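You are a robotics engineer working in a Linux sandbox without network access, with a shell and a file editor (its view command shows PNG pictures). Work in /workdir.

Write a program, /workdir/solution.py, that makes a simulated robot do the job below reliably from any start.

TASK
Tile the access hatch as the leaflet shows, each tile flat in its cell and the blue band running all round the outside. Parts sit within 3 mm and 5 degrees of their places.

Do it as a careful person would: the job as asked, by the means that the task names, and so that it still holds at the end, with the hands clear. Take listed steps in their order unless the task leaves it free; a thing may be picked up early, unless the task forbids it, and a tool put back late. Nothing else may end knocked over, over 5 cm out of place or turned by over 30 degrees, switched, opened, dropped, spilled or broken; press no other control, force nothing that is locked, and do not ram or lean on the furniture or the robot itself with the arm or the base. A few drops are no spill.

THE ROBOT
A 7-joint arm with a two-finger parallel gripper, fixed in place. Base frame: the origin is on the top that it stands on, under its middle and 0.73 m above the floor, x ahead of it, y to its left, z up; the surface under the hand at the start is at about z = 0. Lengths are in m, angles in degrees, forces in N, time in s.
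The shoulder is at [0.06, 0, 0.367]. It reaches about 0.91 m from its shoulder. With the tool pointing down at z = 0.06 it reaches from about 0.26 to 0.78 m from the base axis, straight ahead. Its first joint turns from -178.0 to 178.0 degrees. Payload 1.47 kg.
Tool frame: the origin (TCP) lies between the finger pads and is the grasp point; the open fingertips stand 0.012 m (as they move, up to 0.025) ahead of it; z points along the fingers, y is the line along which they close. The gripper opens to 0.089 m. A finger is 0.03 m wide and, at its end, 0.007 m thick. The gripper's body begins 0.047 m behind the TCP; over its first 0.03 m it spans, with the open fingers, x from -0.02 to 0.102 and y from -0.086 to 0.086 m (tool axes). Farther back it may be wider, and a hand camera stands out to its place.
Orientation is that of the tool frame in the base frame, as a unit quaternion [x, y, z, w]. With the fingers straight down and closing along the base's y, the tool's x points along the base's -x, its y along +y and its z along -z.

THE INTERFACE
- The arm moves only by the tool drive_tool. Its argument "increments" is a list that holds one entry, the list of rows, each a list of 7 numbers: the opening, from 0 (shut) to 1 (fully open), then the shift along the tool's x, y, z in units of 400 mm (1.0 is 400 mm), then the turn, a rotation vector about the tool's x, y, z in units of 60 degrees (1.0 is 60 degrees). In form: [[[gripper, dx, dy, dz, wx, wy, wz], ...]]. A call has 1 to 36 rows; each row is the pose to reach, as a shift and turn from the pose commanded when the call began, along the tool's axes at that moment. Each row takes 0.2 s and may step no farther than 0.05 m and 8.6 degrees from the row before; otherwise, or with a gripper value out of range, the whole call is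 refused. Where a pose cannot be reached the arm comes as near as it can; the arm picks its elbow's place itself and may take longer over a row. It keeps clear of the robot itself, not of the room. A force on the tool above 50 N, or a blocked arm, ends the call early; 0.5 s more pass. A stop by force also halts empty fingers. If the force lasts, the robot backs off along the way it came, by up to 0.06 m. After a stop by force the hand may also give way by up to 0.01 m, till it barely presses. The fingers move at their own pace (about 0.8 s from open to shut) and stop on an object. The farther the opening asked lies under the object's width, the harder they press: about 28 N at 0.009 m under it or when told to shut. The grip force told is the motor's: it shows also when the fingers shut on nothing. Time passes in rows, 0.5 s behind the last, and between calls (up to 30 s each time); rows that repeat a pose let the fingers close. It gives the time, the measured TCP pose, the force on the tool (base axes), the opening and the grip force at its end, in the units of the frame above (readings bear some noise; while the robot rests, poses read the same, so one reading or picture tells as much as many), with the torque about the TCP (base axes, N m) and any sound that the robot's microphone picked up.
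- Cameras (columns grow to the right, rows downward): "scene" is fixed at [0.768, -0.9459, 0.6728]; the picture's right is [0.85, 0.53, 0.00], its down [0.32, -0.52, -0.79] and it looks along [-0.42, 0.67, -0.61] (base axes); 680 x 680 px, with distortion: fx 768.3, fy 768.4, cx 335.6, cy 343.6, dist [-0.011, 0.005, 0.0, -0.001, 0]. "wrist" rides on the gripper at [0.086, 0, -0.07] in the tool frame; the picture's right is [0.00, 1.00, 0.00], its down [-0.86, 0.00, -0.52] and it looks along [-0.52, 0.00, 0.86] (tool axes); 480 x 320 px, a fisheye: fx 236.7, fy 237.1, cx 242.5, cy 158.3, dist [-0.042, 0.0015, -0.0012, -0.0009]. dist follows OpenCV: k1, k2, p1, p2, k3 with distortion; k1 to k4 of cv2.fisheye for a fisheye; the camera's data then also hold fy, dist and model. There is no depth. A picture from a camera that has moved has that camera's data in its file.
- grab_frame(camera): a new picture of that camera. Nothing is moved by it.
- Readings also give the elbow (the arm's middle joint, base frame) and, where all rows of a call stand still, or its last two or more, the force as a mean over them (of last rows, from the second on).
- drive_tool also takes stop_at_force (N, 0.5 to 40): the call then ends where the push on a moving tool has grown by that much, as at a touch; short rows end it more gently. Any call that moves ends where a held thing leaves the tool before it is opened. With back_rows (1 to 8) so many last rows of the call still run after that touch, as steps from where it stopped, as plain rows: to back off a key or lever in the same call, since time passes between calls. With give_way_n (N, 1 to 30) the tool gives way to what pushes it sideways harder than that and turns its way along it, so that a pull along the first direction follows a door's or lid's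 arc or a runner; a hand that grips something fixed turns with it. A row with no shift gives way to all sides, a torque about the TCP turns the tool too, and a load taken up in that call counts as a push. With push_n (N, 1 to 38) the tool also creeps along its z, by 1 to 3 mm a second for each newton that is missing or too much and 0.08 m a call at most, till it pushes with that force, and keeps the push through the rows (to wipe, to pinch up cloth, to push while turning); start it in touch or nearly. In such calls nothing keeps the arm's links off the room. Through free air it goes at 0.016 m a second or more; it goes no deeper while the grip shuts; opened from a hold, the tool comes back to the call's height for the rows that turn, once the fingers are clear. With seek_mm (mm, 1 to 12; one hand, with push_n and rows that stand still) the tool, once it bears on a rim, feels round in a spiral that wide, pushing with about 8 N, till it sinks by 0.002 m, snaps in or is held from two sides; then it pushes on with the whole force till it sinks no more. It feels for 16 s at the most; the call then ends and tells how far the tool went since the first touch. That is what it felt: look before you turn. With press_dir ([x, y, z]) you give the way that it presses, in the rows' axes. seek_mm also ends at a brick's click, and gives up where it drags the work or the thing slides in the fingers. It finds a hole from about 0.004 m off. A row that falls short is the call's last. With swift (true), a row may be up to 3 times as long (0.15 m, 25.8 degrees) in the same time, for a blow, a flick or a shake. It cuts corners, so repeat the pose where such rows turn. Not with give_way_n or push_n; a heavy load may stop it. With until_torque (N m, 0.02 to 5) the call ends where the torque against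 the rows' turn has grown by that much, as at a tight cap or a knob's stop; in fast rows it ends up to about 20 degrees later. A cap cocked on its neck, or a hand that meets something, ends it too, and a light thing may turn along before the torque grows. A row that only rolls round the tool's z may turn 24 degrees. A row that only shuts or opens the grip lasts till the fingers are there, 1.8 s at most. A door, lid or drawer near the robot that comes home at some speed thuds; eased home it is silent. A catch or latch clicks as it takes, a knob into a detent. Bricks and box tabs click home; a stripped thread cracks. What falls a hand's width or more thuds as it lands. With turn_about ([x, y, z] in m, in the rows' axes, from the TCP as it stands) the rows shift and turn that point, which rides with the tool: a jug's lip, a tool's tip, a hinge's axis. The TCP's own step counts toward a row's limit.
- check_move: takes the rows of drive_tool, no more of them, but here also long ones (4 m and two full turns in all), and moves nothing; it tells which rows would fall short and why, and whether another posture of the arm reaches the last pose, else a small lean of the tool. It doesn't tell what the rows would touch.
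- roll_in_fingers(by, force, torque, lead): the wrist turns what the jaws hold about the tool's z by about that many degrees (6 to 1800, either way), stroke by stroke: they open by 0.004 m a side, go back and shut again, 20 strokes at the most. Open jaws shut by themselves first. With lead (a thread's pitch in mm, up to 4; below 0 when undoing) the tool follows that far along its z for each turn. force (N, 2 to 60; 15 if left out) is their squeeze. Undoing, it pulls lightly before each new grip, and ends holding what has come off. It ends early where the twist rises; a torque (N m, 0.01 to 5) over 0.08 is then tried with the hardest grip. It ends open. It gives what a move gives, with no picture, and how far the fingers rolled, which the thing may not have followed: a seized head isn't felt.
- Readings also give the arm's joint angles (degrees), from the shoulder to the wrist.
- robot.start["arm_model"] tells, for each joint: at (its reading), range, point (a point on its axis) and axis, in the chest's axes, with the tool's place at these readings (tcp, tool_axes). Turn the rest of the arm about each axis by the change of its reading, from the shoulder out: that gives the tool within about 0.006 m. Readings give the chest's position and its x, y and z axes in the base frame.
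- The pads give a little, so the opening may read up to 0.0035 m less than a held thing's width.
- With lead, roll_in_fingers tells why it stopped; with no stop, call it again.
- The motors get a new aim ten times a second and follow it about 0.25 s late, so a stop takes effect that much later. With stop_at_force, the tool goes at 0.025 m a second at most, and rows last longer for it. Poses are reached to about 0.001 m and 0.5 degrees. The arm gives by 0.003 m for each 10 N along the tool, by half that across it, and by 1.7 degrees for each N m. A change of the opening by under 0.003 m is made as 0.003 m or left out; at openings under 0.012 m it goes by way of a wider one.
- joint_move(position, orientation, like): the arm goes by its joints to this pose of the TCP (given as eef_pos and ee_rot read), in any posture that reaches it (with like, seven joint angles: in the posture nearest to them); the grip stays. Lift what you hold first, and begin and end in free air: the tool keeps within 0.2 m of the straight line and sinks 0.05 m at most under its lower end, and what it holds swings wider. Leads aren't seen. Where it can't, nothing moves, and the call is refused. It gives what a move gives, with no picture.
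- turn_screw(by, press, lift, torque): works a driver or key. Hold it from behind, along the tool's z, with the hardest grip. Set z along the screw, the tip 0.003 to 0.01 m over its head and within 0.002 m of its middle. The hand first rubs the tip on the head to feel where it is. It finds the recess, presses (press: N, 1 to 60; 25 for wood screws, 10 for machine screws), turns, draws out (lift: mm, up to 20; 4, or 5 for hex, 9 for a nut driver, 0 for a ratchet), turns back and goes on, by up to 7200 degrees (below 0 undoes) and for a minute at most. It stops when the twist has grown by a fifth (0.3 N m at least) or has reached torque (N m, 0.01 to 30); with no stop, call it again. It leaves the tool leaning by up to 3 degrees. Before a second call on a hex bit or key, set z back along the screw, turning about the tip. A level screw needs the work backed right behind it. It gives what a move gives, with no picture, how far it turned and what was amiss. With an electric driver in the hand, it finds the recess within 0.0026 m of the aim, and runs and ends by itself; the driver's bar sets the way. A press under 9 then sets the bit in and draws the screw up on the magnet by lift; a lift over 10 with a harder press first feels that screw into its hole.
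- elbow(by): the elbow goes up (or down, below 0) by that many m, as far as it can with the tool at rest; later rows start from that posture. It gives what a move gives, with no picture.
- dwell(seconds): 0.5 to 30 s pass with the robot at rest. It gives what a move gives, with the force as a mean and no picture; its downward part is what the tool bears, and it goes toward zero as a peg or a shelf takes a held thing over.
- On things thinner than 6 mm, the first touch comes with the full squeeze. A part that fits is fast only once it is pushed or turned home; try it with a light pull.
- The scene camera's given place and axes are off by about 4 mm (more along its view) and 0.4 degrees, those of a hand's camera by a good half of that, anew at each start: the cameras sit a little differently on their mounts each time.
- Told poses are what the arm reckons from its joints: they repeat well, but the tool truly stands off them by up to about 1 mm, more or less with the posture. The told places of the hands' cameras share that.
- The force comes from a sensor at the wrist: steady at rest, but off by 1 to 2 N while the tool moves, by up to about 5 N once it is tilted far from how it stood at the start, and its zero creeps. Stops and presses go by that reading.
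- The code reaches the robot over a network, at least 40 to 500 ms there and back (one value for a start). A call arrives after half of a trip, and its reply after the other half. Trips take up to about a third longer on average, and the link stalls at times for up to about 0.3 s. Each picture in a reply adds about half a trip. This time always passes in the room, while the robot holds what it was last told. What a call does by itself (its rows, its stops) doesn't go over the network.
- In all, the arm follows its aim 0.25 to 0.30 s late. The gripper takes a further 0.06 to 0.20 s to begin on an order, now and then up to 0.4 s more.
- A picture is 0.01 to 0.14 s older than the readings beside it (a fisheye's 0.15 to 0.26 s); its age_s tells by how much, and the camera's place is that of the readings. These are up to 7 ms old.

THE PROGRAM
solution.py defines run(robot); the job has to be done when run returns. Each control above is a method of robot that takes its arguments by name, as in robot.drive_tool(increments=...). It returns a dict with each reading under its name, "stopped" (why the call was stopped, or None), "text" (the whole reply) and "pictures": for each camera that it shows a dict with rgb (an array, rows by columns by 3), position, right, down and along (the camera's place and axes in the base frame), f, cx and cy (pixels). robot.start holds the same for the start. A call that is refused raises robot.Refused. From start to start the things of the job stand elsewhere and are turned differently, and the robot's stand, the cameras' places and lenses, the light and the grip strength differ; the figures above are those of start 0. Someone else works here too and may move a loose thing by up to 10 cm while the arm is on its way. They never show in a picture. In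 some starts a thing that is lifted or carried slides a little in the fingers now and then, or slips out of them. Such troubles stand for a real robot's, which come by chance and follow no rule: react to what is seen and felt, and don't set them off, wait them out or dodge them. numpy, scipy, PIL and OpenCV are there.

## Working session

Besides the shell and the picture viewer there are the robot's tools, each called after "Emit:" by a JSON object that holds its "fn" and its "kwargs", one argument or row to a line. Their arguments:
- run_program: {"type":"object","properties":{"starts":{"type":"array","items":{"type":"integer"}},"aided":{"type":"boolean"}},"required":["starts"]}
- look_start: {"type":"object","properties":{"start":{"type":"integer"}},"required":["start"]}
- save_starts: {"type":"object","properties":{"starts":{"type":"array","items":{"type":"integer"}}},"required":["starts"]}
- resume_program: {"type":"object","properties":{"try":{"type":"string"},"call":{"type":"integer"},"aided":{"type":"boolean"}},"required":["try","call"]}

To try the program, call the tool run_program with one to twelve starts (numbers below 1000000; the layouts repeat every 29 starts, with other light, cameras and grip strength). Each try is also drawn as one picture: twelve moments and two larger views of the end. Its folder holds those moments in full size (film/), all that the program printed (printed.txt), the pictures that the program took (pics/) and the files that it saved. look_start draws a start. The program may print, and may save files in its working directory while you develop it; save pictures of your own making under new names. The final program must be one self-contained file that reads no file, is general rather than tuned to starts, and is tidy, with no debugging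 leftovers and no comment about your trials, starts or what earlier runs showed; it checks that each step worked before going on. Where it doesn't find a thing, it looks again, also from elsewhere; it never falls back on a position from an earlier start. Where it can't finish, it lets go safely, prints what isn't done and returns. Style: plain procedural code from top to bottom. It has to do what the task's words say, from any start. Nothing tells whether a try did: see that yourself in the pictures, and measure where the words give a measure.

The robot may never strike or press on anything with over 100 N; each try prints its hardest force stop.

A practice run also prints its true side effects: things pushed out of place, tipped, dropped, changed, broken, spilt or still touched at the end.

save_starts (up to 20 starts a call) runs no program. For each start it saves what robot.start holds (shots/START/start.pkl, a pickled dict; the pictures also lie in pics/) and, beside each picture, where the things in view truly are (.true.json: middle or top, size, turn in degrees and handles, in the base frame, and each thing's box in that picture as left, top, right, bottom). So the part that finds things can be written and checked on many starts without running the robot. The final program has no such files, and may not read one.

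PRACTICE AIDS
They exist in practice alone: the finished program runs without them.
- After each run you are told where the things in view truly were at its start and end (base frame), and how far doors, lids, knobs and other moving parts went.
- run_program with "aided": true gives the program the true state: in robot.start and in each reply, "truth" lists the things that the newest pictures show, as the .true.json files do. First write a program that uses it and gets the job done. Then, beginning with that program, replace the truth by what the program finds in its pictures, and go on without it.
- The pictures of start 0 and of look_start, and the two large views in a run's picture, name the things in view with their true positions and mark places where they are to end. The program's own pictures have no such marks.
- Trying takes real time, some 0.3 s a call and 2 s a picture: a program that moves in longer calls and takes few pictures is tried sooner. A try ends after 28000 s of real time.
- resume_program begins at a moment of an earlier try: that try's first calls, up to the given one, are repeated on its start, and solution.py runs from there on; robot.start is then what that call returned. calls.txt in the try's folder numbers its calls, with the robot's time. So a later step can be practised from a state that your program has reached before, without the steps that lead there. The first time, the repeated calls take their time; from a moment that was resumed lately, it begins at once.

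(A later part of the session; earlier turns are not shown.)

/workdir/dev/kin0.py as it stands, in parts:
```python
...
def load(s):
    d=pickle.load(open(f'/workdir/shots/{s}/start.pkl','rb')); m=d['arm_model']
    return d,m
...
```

```bash
cd /workdir/dev; cat > geo0.py <<'EOF'
import pickle,numpy as np,cv2
np.set_printoptions(precision=3,suppress=True)
def cam(s): return pickle.load(open(f'/workdir/shots/{s}/start.pkl','rb'))['pictures']['scene']
def bp(c,u,v,z):
    d=c['right']*(u-c['cx'])/c['f']+c['down']*(v-c['cy'])/c['f']+c['along']
    return c['position']+d*(z-c['position'][2])/d[2]
c=cam(3)
for uv in [(8,169),(22,278),(268,229),(232,140),(200,143)]: print(bp(c,*uv,0.1))
print(bp(c,25,296,0.075),bp(c,25,296,0.07))
c=cam(0)
for uv in [(140,195),(274,237),(392,163)]: print(bp(c,*uv,0.1))
c=cam(6)
for uv,z in [((270+378/3.5,80+632/3.5),0.0),((270+1010/3.5,80+1245/3.5),0.0),((270+692/3.5,80+38/3.5),0.265),((270+1340/3.5,80+1038/3.5),0.0)]:
    p=bp(c,*uv,z)-[0.495,-0.184,0]; a=np.radians(-45); print(p[0]*np.cos(a)+p[1]*np.sin(a),-p[0]*np.sin(a)+p[1]*np.cos(a),z)
EOF
python3 geo0.py
cat > base1.py <<'EOF'
import numpy as np, cv2, pickle, time
from scipy.spatial.transform import Rotation as Rot
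S={}
def down(yaw):
    c,s=np.cos(np.radians(yaw)),np.sin(np.radians(yaw))
    return np.array([[c,s,0],[s,-c,0],[0,0,-1.]])
def note(r):
    S['r']=r; S['p']=np.array(r['eef_pos']); S['R']=Rot.from_quat(r['ee_rot']).as_matrix()
def init(robot):
    note(robot.start); S['cp']=S['p'].copy(); S['cR']=S['R'].copy(); S['g']=1.0; S['n']=0; S['m']=robot.start.get('arm_model')
def fk(q):
    m=S['m'];R=np.eye(3); t=np.zeros(3); P=[];A=[]
    for i in range(7):
        a=np.array(m['axis'][i]); a=a/np.linalg.norm(a); p=np.array(m['point'][i])
        P.append(R@p+t); A.append(R@a)
        Ri=Rot.from_rotvec(a*np.radians(q[i]-m['at'][i])).as_matrix()
        t=R@(p-Ri@p)+t; R=R@Ri
    return R@np.array(m['tcp'])+t+[0,0,.367], R@np.array(m['tool_axes']).T, np.array(P)+[0,0,.367], np.array(A)
def ik(p,R):
    az=np.degrees(np.arctan2(p[1],p[0]-0.06)); yaw=np.degrees(np.arctan2(R[1,0],R[0,0]))
    q=np.array([az,10,0,115,0,55,(az-yaw+180)%360-180.]); free=[0,1,3,4,5,6]
    for it in range(60):
        t,Q,P,A=fk(q); e=np.r_[p-t,0.3*Rot.from_matrix(R@Q.T).as_rotvec()]
        if np.linalg.norm(e)<1e-4: break
        J=np.vstack([np.cross(A,t-P).T,0.3*A.T])[:,free]
        dq=np.degrees(np.linalg.solve(J.T@J+1e-4*np.eye(6),J.T@e)); q[free]+=dq*min(1,15/np.abs(dq).max())
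    return q,np.linalg.norm(e)
def jmove(robot,p,R):
    q,e=ik(np.array(p,float),R)
    r=robot.joint_move(position=[float(x) for x in p],orientation=[float(x) for x in Rot.from_matrix(R).as_quat()],like=[float(x) for x in q])
    note(r); S['cp']=np.array(p,float); S['cR']=R
    print('jmove',np.round(p,4),q.round(0),'->',r['eef_pos'],r['ee_rot'],r['joint angles'],r['stopped'],r['t'])
def rows_to(p,R,g,step=0.04,turn=8,hold=0):
    d=S['cR'].T@(np.array(p)-S['cp']); w=np.degrees(Rot.from_matrix(S['cR'].T@R).as_rotvec())
    n=max(1,int(np.ceil(max(np.linalg.norm(d)/step,np.linalg.norm(w)/turn))))
    rows=[[g,*(d*k/n/0.4),*(w*k/n/60)] for k in range(1,n+1)]
    return [[float(x) for x in r] for r in rows+[rows[-1]]*hold]
def move(robot,p,R=None,w=None,step=0.04,hold=0,**kw):
    R=S['cR'] if R is None else R
    p=np.array(p,float)
    if w is not None: S['g']=min(1,w/0.0889)
    r=robot.drive_tool(increments=[rows_to(p,R,S['g'],step,hold=hold)],**kw)
    note(r)
    print('move',np.round(p,4),'->',r['eef_pos'],r['ee_rot'],r['ft_force'],r['grip_width'],r['grasp_force'],r['stopped'],r['joint angles'],r['t'])
    if r['stopped']:
        d=p-S['cp']; S['cp']=S['cp']+d*((S['p']-S['cp'])@d)/(d@d+1e-12)
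    else:
        S['cp']=p; S['cR']=R
        if np.linalg.norm(S['p']-p)>0.004: print(r['text']); raise RuntimeError('short')
    return r
def snap(robot,name,cam='wrist'):
    r=robot.grab_frame(camera=cam)
    pickle.dump(dict(r,eef=S['p'],R=S['R'],w=S['r']['grip_width']),open(name+'.pkl','wb'))
    return r
EOF
cat > e2.py <<'EOF'
def run(robot):
    init(robot)
    jmove(robot,[0.38,0.25,0.25],down(0)); snap(robot,'a0')
    # touch the board with various openings
    for w in (0.0889,0.066,0.052,0.0):
        move(robot,[0.25,0.16,0.07],down(0),w=w,hold=3) if 0 else None
        move(robot,[0.53,0.16,0.07],down(90),w=w,hold=3)
        move(robot,[0.60,0.165,0.07])
        z0={0.0889:0.036,0.066:0.043,0.052:0.046,0.0:0.048}[w]
        move(robot,[0.60,0.165,z0])
        r=move(robot,[0.60,0.165,z0-0.012],step=0.0005,stop_at_force=3)
        r=robot.dwell(seconds=0.5); print('TOUCH board',w,r['eef_pos'],r['mean force'])
        move(robot,[0.60,0.165,0.07])
    move(robot,[0.38,0.37,0.07],down(90))
    for name,xy,yaw in (('floor',[0.38,0.37],90),('ribu',[0.38+0.028,0.37],90),('tile',[0.38,0.21],90),('rimu',[0.38+0.143,0.37],90),('ribv',[0.38,0.37-0.028],0),('rim',[0.38,0.37-0.087],0),('floor2',[0.38-0.112,0.37],0),('floor3',[0.38+0.112,0.37],0)):
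        move(robot,[*xy,0.07],down(yaw))
        move(robot,[*xy,0.059])
        r=move(robot,[*xy,0.041],step=0.0005,stop_at_force=3)
        r=robot.dwell(seconds=0.5); print('TOUCH',name,xy,r['eef_pos'],r['mean force'])
        move(robot,[*xy,0.07])
    for i,(p,yaw) in enumerate([([0.38,0.37,0.06],0),([0.38,0.37,0.06],90),([0.30,0.37,0.06],0),([0.46,0.33,0.06],90),([0.38,0.37,0.12],0),([0.38,0.37,0.12],90)]):
        move(robot,p,down(yaw),w=0.0889); snap(robot,f'h{i}')
    move(robot,[0.38,0.21,0.07],down(90),w=0.066,hold=3); snap(robot,'b0')
    move(robot,[0.38,0.21,0.046]); snap(robot,'b1')
    r=move(robot,[0.38,0.21,0.046],w=0.04,hold=3); snap(robot,'b2')
    move(robot,[0.38,0.21,0.07]); r=snap(robot,'b3'); print([t for t in r['truth'] if abs(t['centre'][0]-0.38)<0.02])
    move(robot,[0.38,0.37,0.07]); snap(robot,'b4'); snap(robot,'b4s','scene')
    r=move(robot,[0.38,0.37,0.058]);snap(robot,'b5')
    r=move(robot,[0.38,0.37,0.044],step=0.0005,stop_at_force=3);r=snap(robot,'b6'); print([t for t in r['truth'] if abs(t['centre'][0]-0.38)<0.02])
    move(robot,S['cp'],w=0.058,hold=3)
    move(robot,[0.38,0.37,0.08]);r=snap(robot,'b7'); print([t for t in r['truth'] if abs(t['centre'][0]-0.38)<0.02])
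    for i,(x,y) in enumerate([(0.295,0.21),(0.38,0.21),(0.465,0.21),(0.595,0.35)]):
        for k,yaw in enumerate((0,90)):
            c=np.array([x,y])-0.04*down(yaw)[:2,0]
            move(robot,[*c,0.058],down(yaw),w=0.0889,hold=1); snap(robot,f't{i}{k}')
EOF
cat base1.py e2.py > ../solution.py
```

```text
[-0.146 -0.12   0.1  ]
[ 0.125 -0.118  0.1  ]
[0.136 0.224 0.1  ]
[-0.107  0.234  0.1  ]
[-0.116  0.182  0.1  ]
[ 0.134 -0.122  0.075] [ 0.128 -0.123  0.07 ]
[-0.114 -0.146  0.1  ]
[ 0.153 -0.141  0.1  ]
[0.176 0.182 0.1  ]
-0.21898191475586087 0.12714369739573686 0.0
0.20570128012503391 0.11704542142597879 0.0
-0.2123415496064803 0.2732967403769625 0.265
0.20801839753904672 0.3056919209362088 0.0
```

Emit:
{"fn": "run_program", "kwargs": {
  "starts": [3],
  "aided": true
}}

```text
start 3: the program ran to its end; ended at 225 s after 113 calls; force stops 0; side effects: none; picture: runs/005_start3/film.png
truly, at the start (base frame, m): corner tile middle [0.165, 0.435, 0.023], turned -90.0 degrees; corner tile middle [0.295, 0.21, 0.023], turned 91.0 degrees; corner tile middle [0.595, 0.265, 0.023], turned -92.0 degrees; corner tile middle [0.68, 0.265, 0.023], turned 92.0 degrees; border tile middle [0.165, 0.35, 0.023], turned 0.0 degrees; border tile middle [0.595, 0.435, 0.023], turned -178.0 degrees; border tile middle [0.08, 0.435, 0.023], turned -87.0 degrees; border tile middle [0.68, 0.435, 0.023], turned 178.0 degrees; border tile middle [0.08, 0.35, 0.023], turned 90.0 degrees; border tile middle [0.38, 0.21, 0.023], turned 179.0 degrees; border tile middle [0.08, 0.265, 0.023], turned -92.0 degrees; border tile middle [0.68, 0.35, 0.023], turned -178.0 degrees; flower tile middle [0.595, 0.35, 0.023], turned -92.0 degrees; flower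 tile middle [0.165, 0.265, 0.023], turned -90.0 degrees; star tile middle [0.465, 0.21, 0.023], turned 178.0 degrees; hatch panel middle [0.38, 0.37, 0.019], turned 0.0 degrees
truly, at the end (base frame, m): corner tile middle [0.165, 0.435, 0.023], turned -90.0 degrees; corner tile middle [0.295, 0.21, 0.023], turned 91.0 degrees; corner tile middle [0.595, 0.265, 0.023], turned -92.0 degrees; corner tile middle [0.68, 0.265, 0.023], turned 92.0 degrees; border tile middle [0.165, 0.35, 0.023], turned 0.0 degrees; border tile middle [0.595, 0.435, 0.023], turned -178.0 degrees; border tile middle [0.08, 0.435, 0.023], turned -87.0 degrees; border tile middle [0.68, 0.435, 0.023], turned 178.0 degrees; border tile middle [0.38, 0.37, 0.024], turned 180.0 degrees; border tile middle [0.08, 0.265, 0.023], turned -92.0 degrees; border tile middle [0.68, 0.35, 0.023], turned -178.0 degrees; flower tile middle [0.595, 0.35, 0.023], turned -92.0 degrees; flower tile middle [0.165, 0.265, 0.023], turned -90.0 degrees; star tile middle [0.465, 0.21, 0.023], turned 178.0 degrees; tile hatch job board middle [0.38, 0.305, 0.009], turned 0.0 degrees; hatch panel middle [0.38, 0.37, 0.019], turned 0.0 degrees
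37  0.044] -> [0.3804, 0.37, 0.0472] [0.707, 0.707, 0.0, -0.001] [0.1, -0.3, 0.5] 0.052 28.2 stopped in row 25: the force on the tool changed by as much as was asked; the commanded pose now lies on the row's line, as far along as the tool got [38.7, 34.9, 9.3, 122.4, -13.1, 23.6, -31.5] 189.7
[{'name': 'border tile', 'centre': [0.38, 0.37, 0.024], 'size': [0.052, 0.052, 0.01], 'yaw': 180.0, 'tilt': 0, 'foot_top_z': [0.019, 0.029]}, {'name': 'hatch panel', 'centre': [0.38, 0.37, 0.019], 'size': [0.288, 0.176, 0.013], 'yaw': 0.0, 'tilt': 0, 'foot_top_z': [0.012, 0.025]}]
move [0.38   0.37   0.0472] -> [0.3804, 0.3699, 0.0472] [0.707, 0.707, 0.0, -0.001] [0.0, -0.3, 0.4] 0.0581 0.1 None [38.8, 34.9, 9.3, 122.4, -13.1, 23.6, -31.5] 192.1
move [0.38 0.37 0.08] -> [0.3797, 0.3696, 0.08] [0.707, 0.707, 0.0, -0.001] [0.1, -0.2, 0.2] 0.0581 0.1 None [37.4, 29.8, 11.1, 123.8, -11.8, 27.4, -32.4] 193.3
[{'name': 'border tile', 'centre': [0.38, 0.37, 0.024], 'size': [0.052, 0.052, 0.01], 'yaw': 180.0, 'tilt': 0, 'foot_top_z': [0.019, 0.029]}, {'name': 'hatch panel', 'centre': [0.38, 0.37, 0.019], 'size': [0.288, 0.176, 0.013], 'yaw': 0.0, 'tilt': 0, 'foot_top_z': [0.012, 0.025]}]
move [0.255 0.21  0.058] -> [0.2554, 0.21, 0.0578] [1.0, 0.0, -0.001, -0.003] [0.1, -0.3, 0.3] 0.0887 0.0 None [51.8, 12.4, -1.8, 164.3, 11.8, 3.2, 38.2] 197.2
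move [0.295 0.17  0.058] -> [0.2948, 0.1695, 0.0582] [0.707, 0.707, 0.001, 0.001] [-0.1, -0.1, 0.3] 0.0887 0.1 None [22.8, 12.9, 6.9, 163.2, -24.1, 4.2, -36.4] 201.0
move [0.34  0.21  0.058] -> [0.3404, 0.2098, 0.0577] [1.0, -0.001, -0.001, -0.003] [0.0, -0.3, 0.5] 0.0887 0.1 None [41.3, 18.0, -3.1, 152.4, 7.3, 9.6, 31.3] 204.9
move [0.38  0.17  0.058] -> [0.38, 0.1699, 0.0583] [0.707, 0.708, 0.001, 0.001] [-0.1, -0.2, 0.4] 0.0887 0.1 None [12.0, 19.8, 11.9, 149.4, -20.6, 11.7, -46.7] 208.7
move [0.425 0.21  0.058] -> [0.4247, 0.21, 0.0578] [1.0, -0.002, -0.002, 0.0] [-0.1, -0.5, 0.2] 0.0887 0.0 None [35.5, 25.2, -4.6, 137.9, 7.0, 17.2, 24.9] 212.6
move [0.465 0.17  0.058] -> [0.4655, 0.1701, 0.0582] [0.706, 0.708, 0.001, 0.001] [0.0, -0.2, 0.1] 0.0887 0.1 None [8.1, 27.8, 12.4, 133.9, -17.6, 19.5, -54.4] 216.5
move [0.555 0.35  0.058] -> [0.5543, 0.3503, 0.0577] [1.0, -0.002, -0.002, 0.001] [0.1, -0.4, 0.2] 0.0887 0.1 None [38.9, 48.7, -4.2, 92.2, 5.0, 39.5, 32.5] 220.3
move [0.595 0.31  0.058] -> [0.5946, 0.3101, 0.0576] [0.706, 0.708, -0.001, 0.002] [0.2, -0.3, 0.5] 0.0887 0.1 None [20.1, 51.4, 12.3, 88.4, -14.8, 41.8, -51.1] 224.2
```

```bash
cd /workdir; grep -E "TOUCH|stopped|jmove|name" runs/005_start3/printed.txt | cut -c1-330 | sed 's/the force on.*tool got//'; python3 -c "
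import pickle,json,numpy as np,cv2
ims=[pickle.load(open(f'runs/005_start3/{s}.pkl','rb'))['pictures']['wrist']['rgb'] for s in ('b2','b4','b6','b7')]
m=np.vstack([np.hstack(ims[i:i+2]) for i in (0,2)])
cv2.imwrite('pics/w1.png',cv2.resize(m[...,::-1],None,fx=2,fy=2,interpolation=cv2.INTER_CUBIC))
"
```

```text
jmove [0.38 0.25 0.25] [ 38.  -6.   0. 137.   0.  49.  38.] -> [0.3801, 0.2499, 0.2496] [1.0, 0.0, 0.001, -0.001] [32.1, -6.2, 5.8, 137.4, 0.9, 48.6, 37.3] None 3.8
TOUCH board 0.0889 [0.6, 0.165, 0.0244] [1.06, 0.83, 2.38]
TOUCH board 0.066 [0.6001, 0.165, 0.0321] [-0.44, -0.28, 2.11]
TOUCH board 0.052 [0.6003, 0.1651, 0.0348] [-0.24, -0.28, 2.29]
move [0.6   0.165 0.036] -> [0.6002, 0.1651, 0.0368] [0.708, 0.706, 0.0, -0.001] [0.3, -0.1, 0.1] 0.0 21.8 stopped in row 24:  [13.3, 45.3, 3.8, 103.5, -5.0, 31.4, -69.6] 54.6
TOUCH board 0.0 [0.6002, 0.1651, 0.0368] [0.42, -0.05, 0.02]
move [0.38  0.37  0.041] -> [0.3802, 0.37, 0.0436] [0.708, 0.706, 0.0, -0.001] [0.2, -0.3, 1.6] 0.0 22.9 stopped in row 34:  [42.1, 35.2, 6.3, 122.5, -9.1, 22.8, -34.3] 69.2
TOUCH floor [0.38, 0.37] [0.3802, 0.37, 0.0436] [0.35, 0.02, 0.18]
move [0.408 0.37  0.041] -> [0.408, 0.3701, 0.0474] [0.708, 0.706, 0.0, -0.001] [0.2, 0.3, -0.2] 0.0 22.7 stopped in row 26:  [39.5, 36.8, 6.7, 118.3, -9.1, 25.4, -36.8] 79.8
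TOUCH ribu [0.40800000000000003, 0.37] [0.4081, 0.3701, 0.0474] [0.35, 0.01, -0.09]
move [0.38  0.21  0.041] -> [0.3804, 0.2099, 0.0525] [0.708, 0.706, 0.0, -0.001] [0.4, -0.2, -0.1] 0.0 22.4 stopped in row 15:  [25.3, 22.5, 6.0, 145.4, -10.3, 12.4, -49.0] 88.8
TOUCH tile [0.38, 0.21] [0.3804, 0.2099, 0.0526] [0.35, -0.22, 0.14]
move [0.523 0.37  0.041] -> [0.5234, 0.37, 0.0497] [0.708, 0.706, 0.0, -0.001] [0.6, -0.2, -0.2] 0.0 22.1 stopped in row 22:  [31.5, 47.9, 7.9, 96.0, -9.7, 36.8, -45.3] 99.4
TOUCH rimu [0.523, 0.37] [0.5234, 0.37, 0.0497] [0.48, -0.15, 0.15]
move [0.38  0.342 0.041] -> [0.38, 0.3426, 0.0471] [1.0, 0.002, -0.002, -0.001] [0.2, 0.0, 0.7] 0.0 22.3 stopped in row 28:  [55.0, 32.3, -7.0, 127.2, 10.8, 21.1, 38.7] 112.5
TOUCH ribv [0.38, 0.34199999999999997] [0.38, 0.3427, 0.0471] [0.32, -0.09, 0.53]
move [0.38  0.283 0.041] -> [0.3799, 0.2833, 0.0495] [1.0, 0.002, -0.002, -0.001] [0.3, -0.1, 0.5] 0.0 22.7 stopped in row 22:  [49.9, 27.6, -6.7, 136.2, 11.3, 16.8, 32.8] 122.5
TOUCH rim [0.38, 0.28300000000000003] [0.3799, 0.2833, 0.0495] [0.31, 0.04, 0.41]
move [0.268 0.37  0.041] -> [0.2676, 0.3704, 0.0435] [1.0, 0.001, 0.0, 0.0] [0.0, -0.6, 0.6] 0.0 22.2 stopped in row 35:  [67.4, 28.3, -5.2, 136.6, 9.3, 15.5, 53.6] 135.5
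TOUCH floor2 [0.268, 0.37] [0.2677, 0.3704, 0.0435] [0.1, -0.74, 0.46]
move [0.492 0.37  0.041] -> [0.4917, 0.37, 0.0437] [1.0, 0.001, 0.0, 0.001] [0.1, -0.5, 0.4] 0.0 21.9 stopped in row 34:  [46.7, 45.1, -6.4, 102.7, 8.4, 32.8, 35.0] 148.5
TOUCH floor3 [0.492, 0.37] [0.4918, 0.37, 0.0437] [0.0, -0.5, 0.65]
[{'name': 'border tile', 'centre': [0.379, 0.21, 0.047], 'size': [0.052, 0.052, 0.01], 'yaw': 180.0, 'tilt': 0, 'foot_top_z': [0.042, 0.052]}, {'name': 'tile hatch job board', 'centre': [0.38, 0.305, 0.009], 'size': [0.72, 0.36, 0.018], 'yaw': 0.0, 'tilt': 0, 'foot_top_z': [0.0, 0.018]}]
move [0.38  0.37  0.044] -> [0.3804, 0.37, 0.0472] [0.707, 0.707, 0.0, -0.001] [0.1, -0.3, 0.5] 0.052 28.2 stopped in row 25:  [38.7, 34.9, 9.3, 122.4, -13.1, 23.6, -31.5] 189.7
[{'name': 'border tile', 'centre': [0.38, 0.37, 0.024], 'size': [0.052, 0.052, 0.01], 'yaw': 180.0, 'tilt': 0, 'foot_top_z': [0.019, 0.029]}, {'name': 'hatch panel', 'centre': [0.38, 0.37, 0.019], 'size': [0.288, 0.176, 0.013], 'yaw': 0.0, 'tilt': 0, 'foot_top_z': [0.012, 0.025]}]
[{'name': 'border tile', 'centre': [0.38, 0.37, 0.024], 'size': [0.052, 0.052, 0.01], 'yaw': 180.0, 'tilt': 0, 'foot_top_z': [0.019, 0.029]}, {'name': 'hatch panel', 'centre': [0.38, 0.37, 0.019], 'size': [0.288, 0.176, 0.013], 'yaw': 0.0, 'tilt': 0, 'foot_top_z': [0.012, 0.025]}]
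```

View /workdir/pics/w1.png

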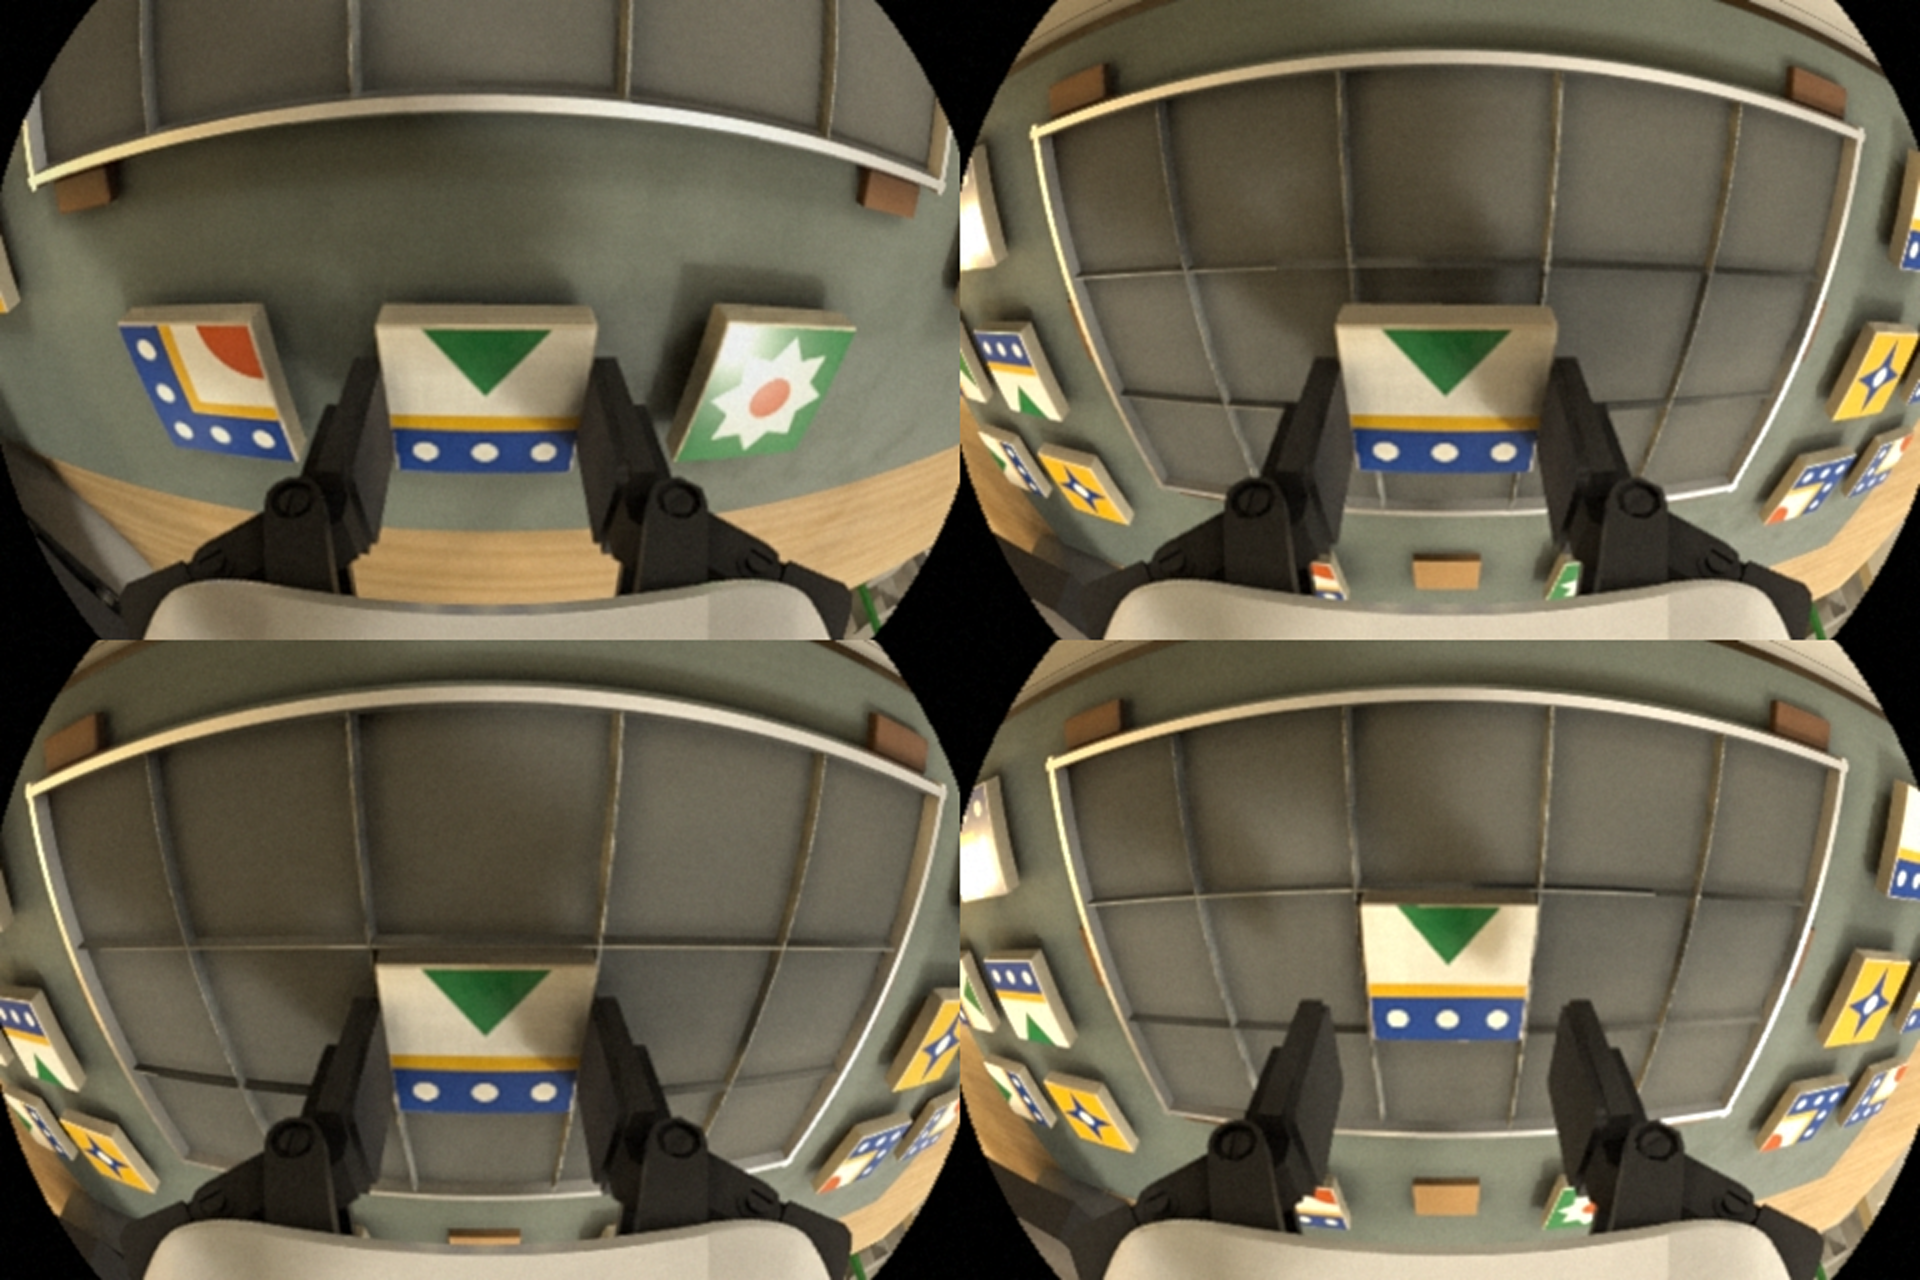

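```bash
cd /workdir/dev; cat > rect0.py <<'EOF'
import pickle,numpy as np,cv2
def L(run,n): return pickle.load(open(f'/workdir/runs/{run}/{n}.pkl','rb'))
def project(c,P):
    Q=(P-c['position'])@np.array([c['right'],c['down'],c['along']]).T
    r=np.hypot(Q[...,0],Q[...,1])+1e-12; th=np.arctan2(r,Q[...,2]); k=c['dist']; t2=th*th
    d=th*(1+t2*(k[0]+t2*(k[1]+t2*(k[2]+t2*k[3]))))/r
    return np.stack([c['f']*Q[...,0]*d+c['cx'],c['fy']*Q[...,1]*d+c['cy']],-1)
def top(c,x,y,z,hx,hy,res):
    X,Y=np.meshgrid(x+np.arange(-hx+res/2,hx,res),y-np.arange(-hy+res/2,hy,res))
    uv=project(c,np.dstack([X,Y,X*0+z])).astype(np.float32)
    return cv2.remap(c['rgb'],uv[...,0],uv[...,1],cv2.INTER_CUBIC)
if __name__=='__main__':
    ims=[]
    for k in (0,1):
        row=[]
        for i,(x,y) in enumerate([(0.295,0.21),(0.08,0.35),(0.465,0.21),(0.595,0.35)]):
            if i==1: c=L('005_start3',['b0','b7'][k])['pictures']['wrist']; x,y=[(0.38,0.21),(0.38,0.37)][k]
            else: c=L('005_start3',f't{i}{k}')['pictures']['wrist']
            row.append(top(c,x,y,0.028,0.035,0.035,0.00014))
        ims.append(np.hstack(row))
    cv2.imwrite('/workdir/pics/r1.png',np.vstack(ims)[...,::-1])
    cv2.imwrite('/workdir/pics/r2.png',np.vstack([top(L('005_start3',n)['pictures']['wrist'],0.38,0.40,0.024,0.16,0.07,0.0002) for n in ('h1','h5')])[...,::-1])
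EOF
python3 rect0.py
```

```text
(no output)
```

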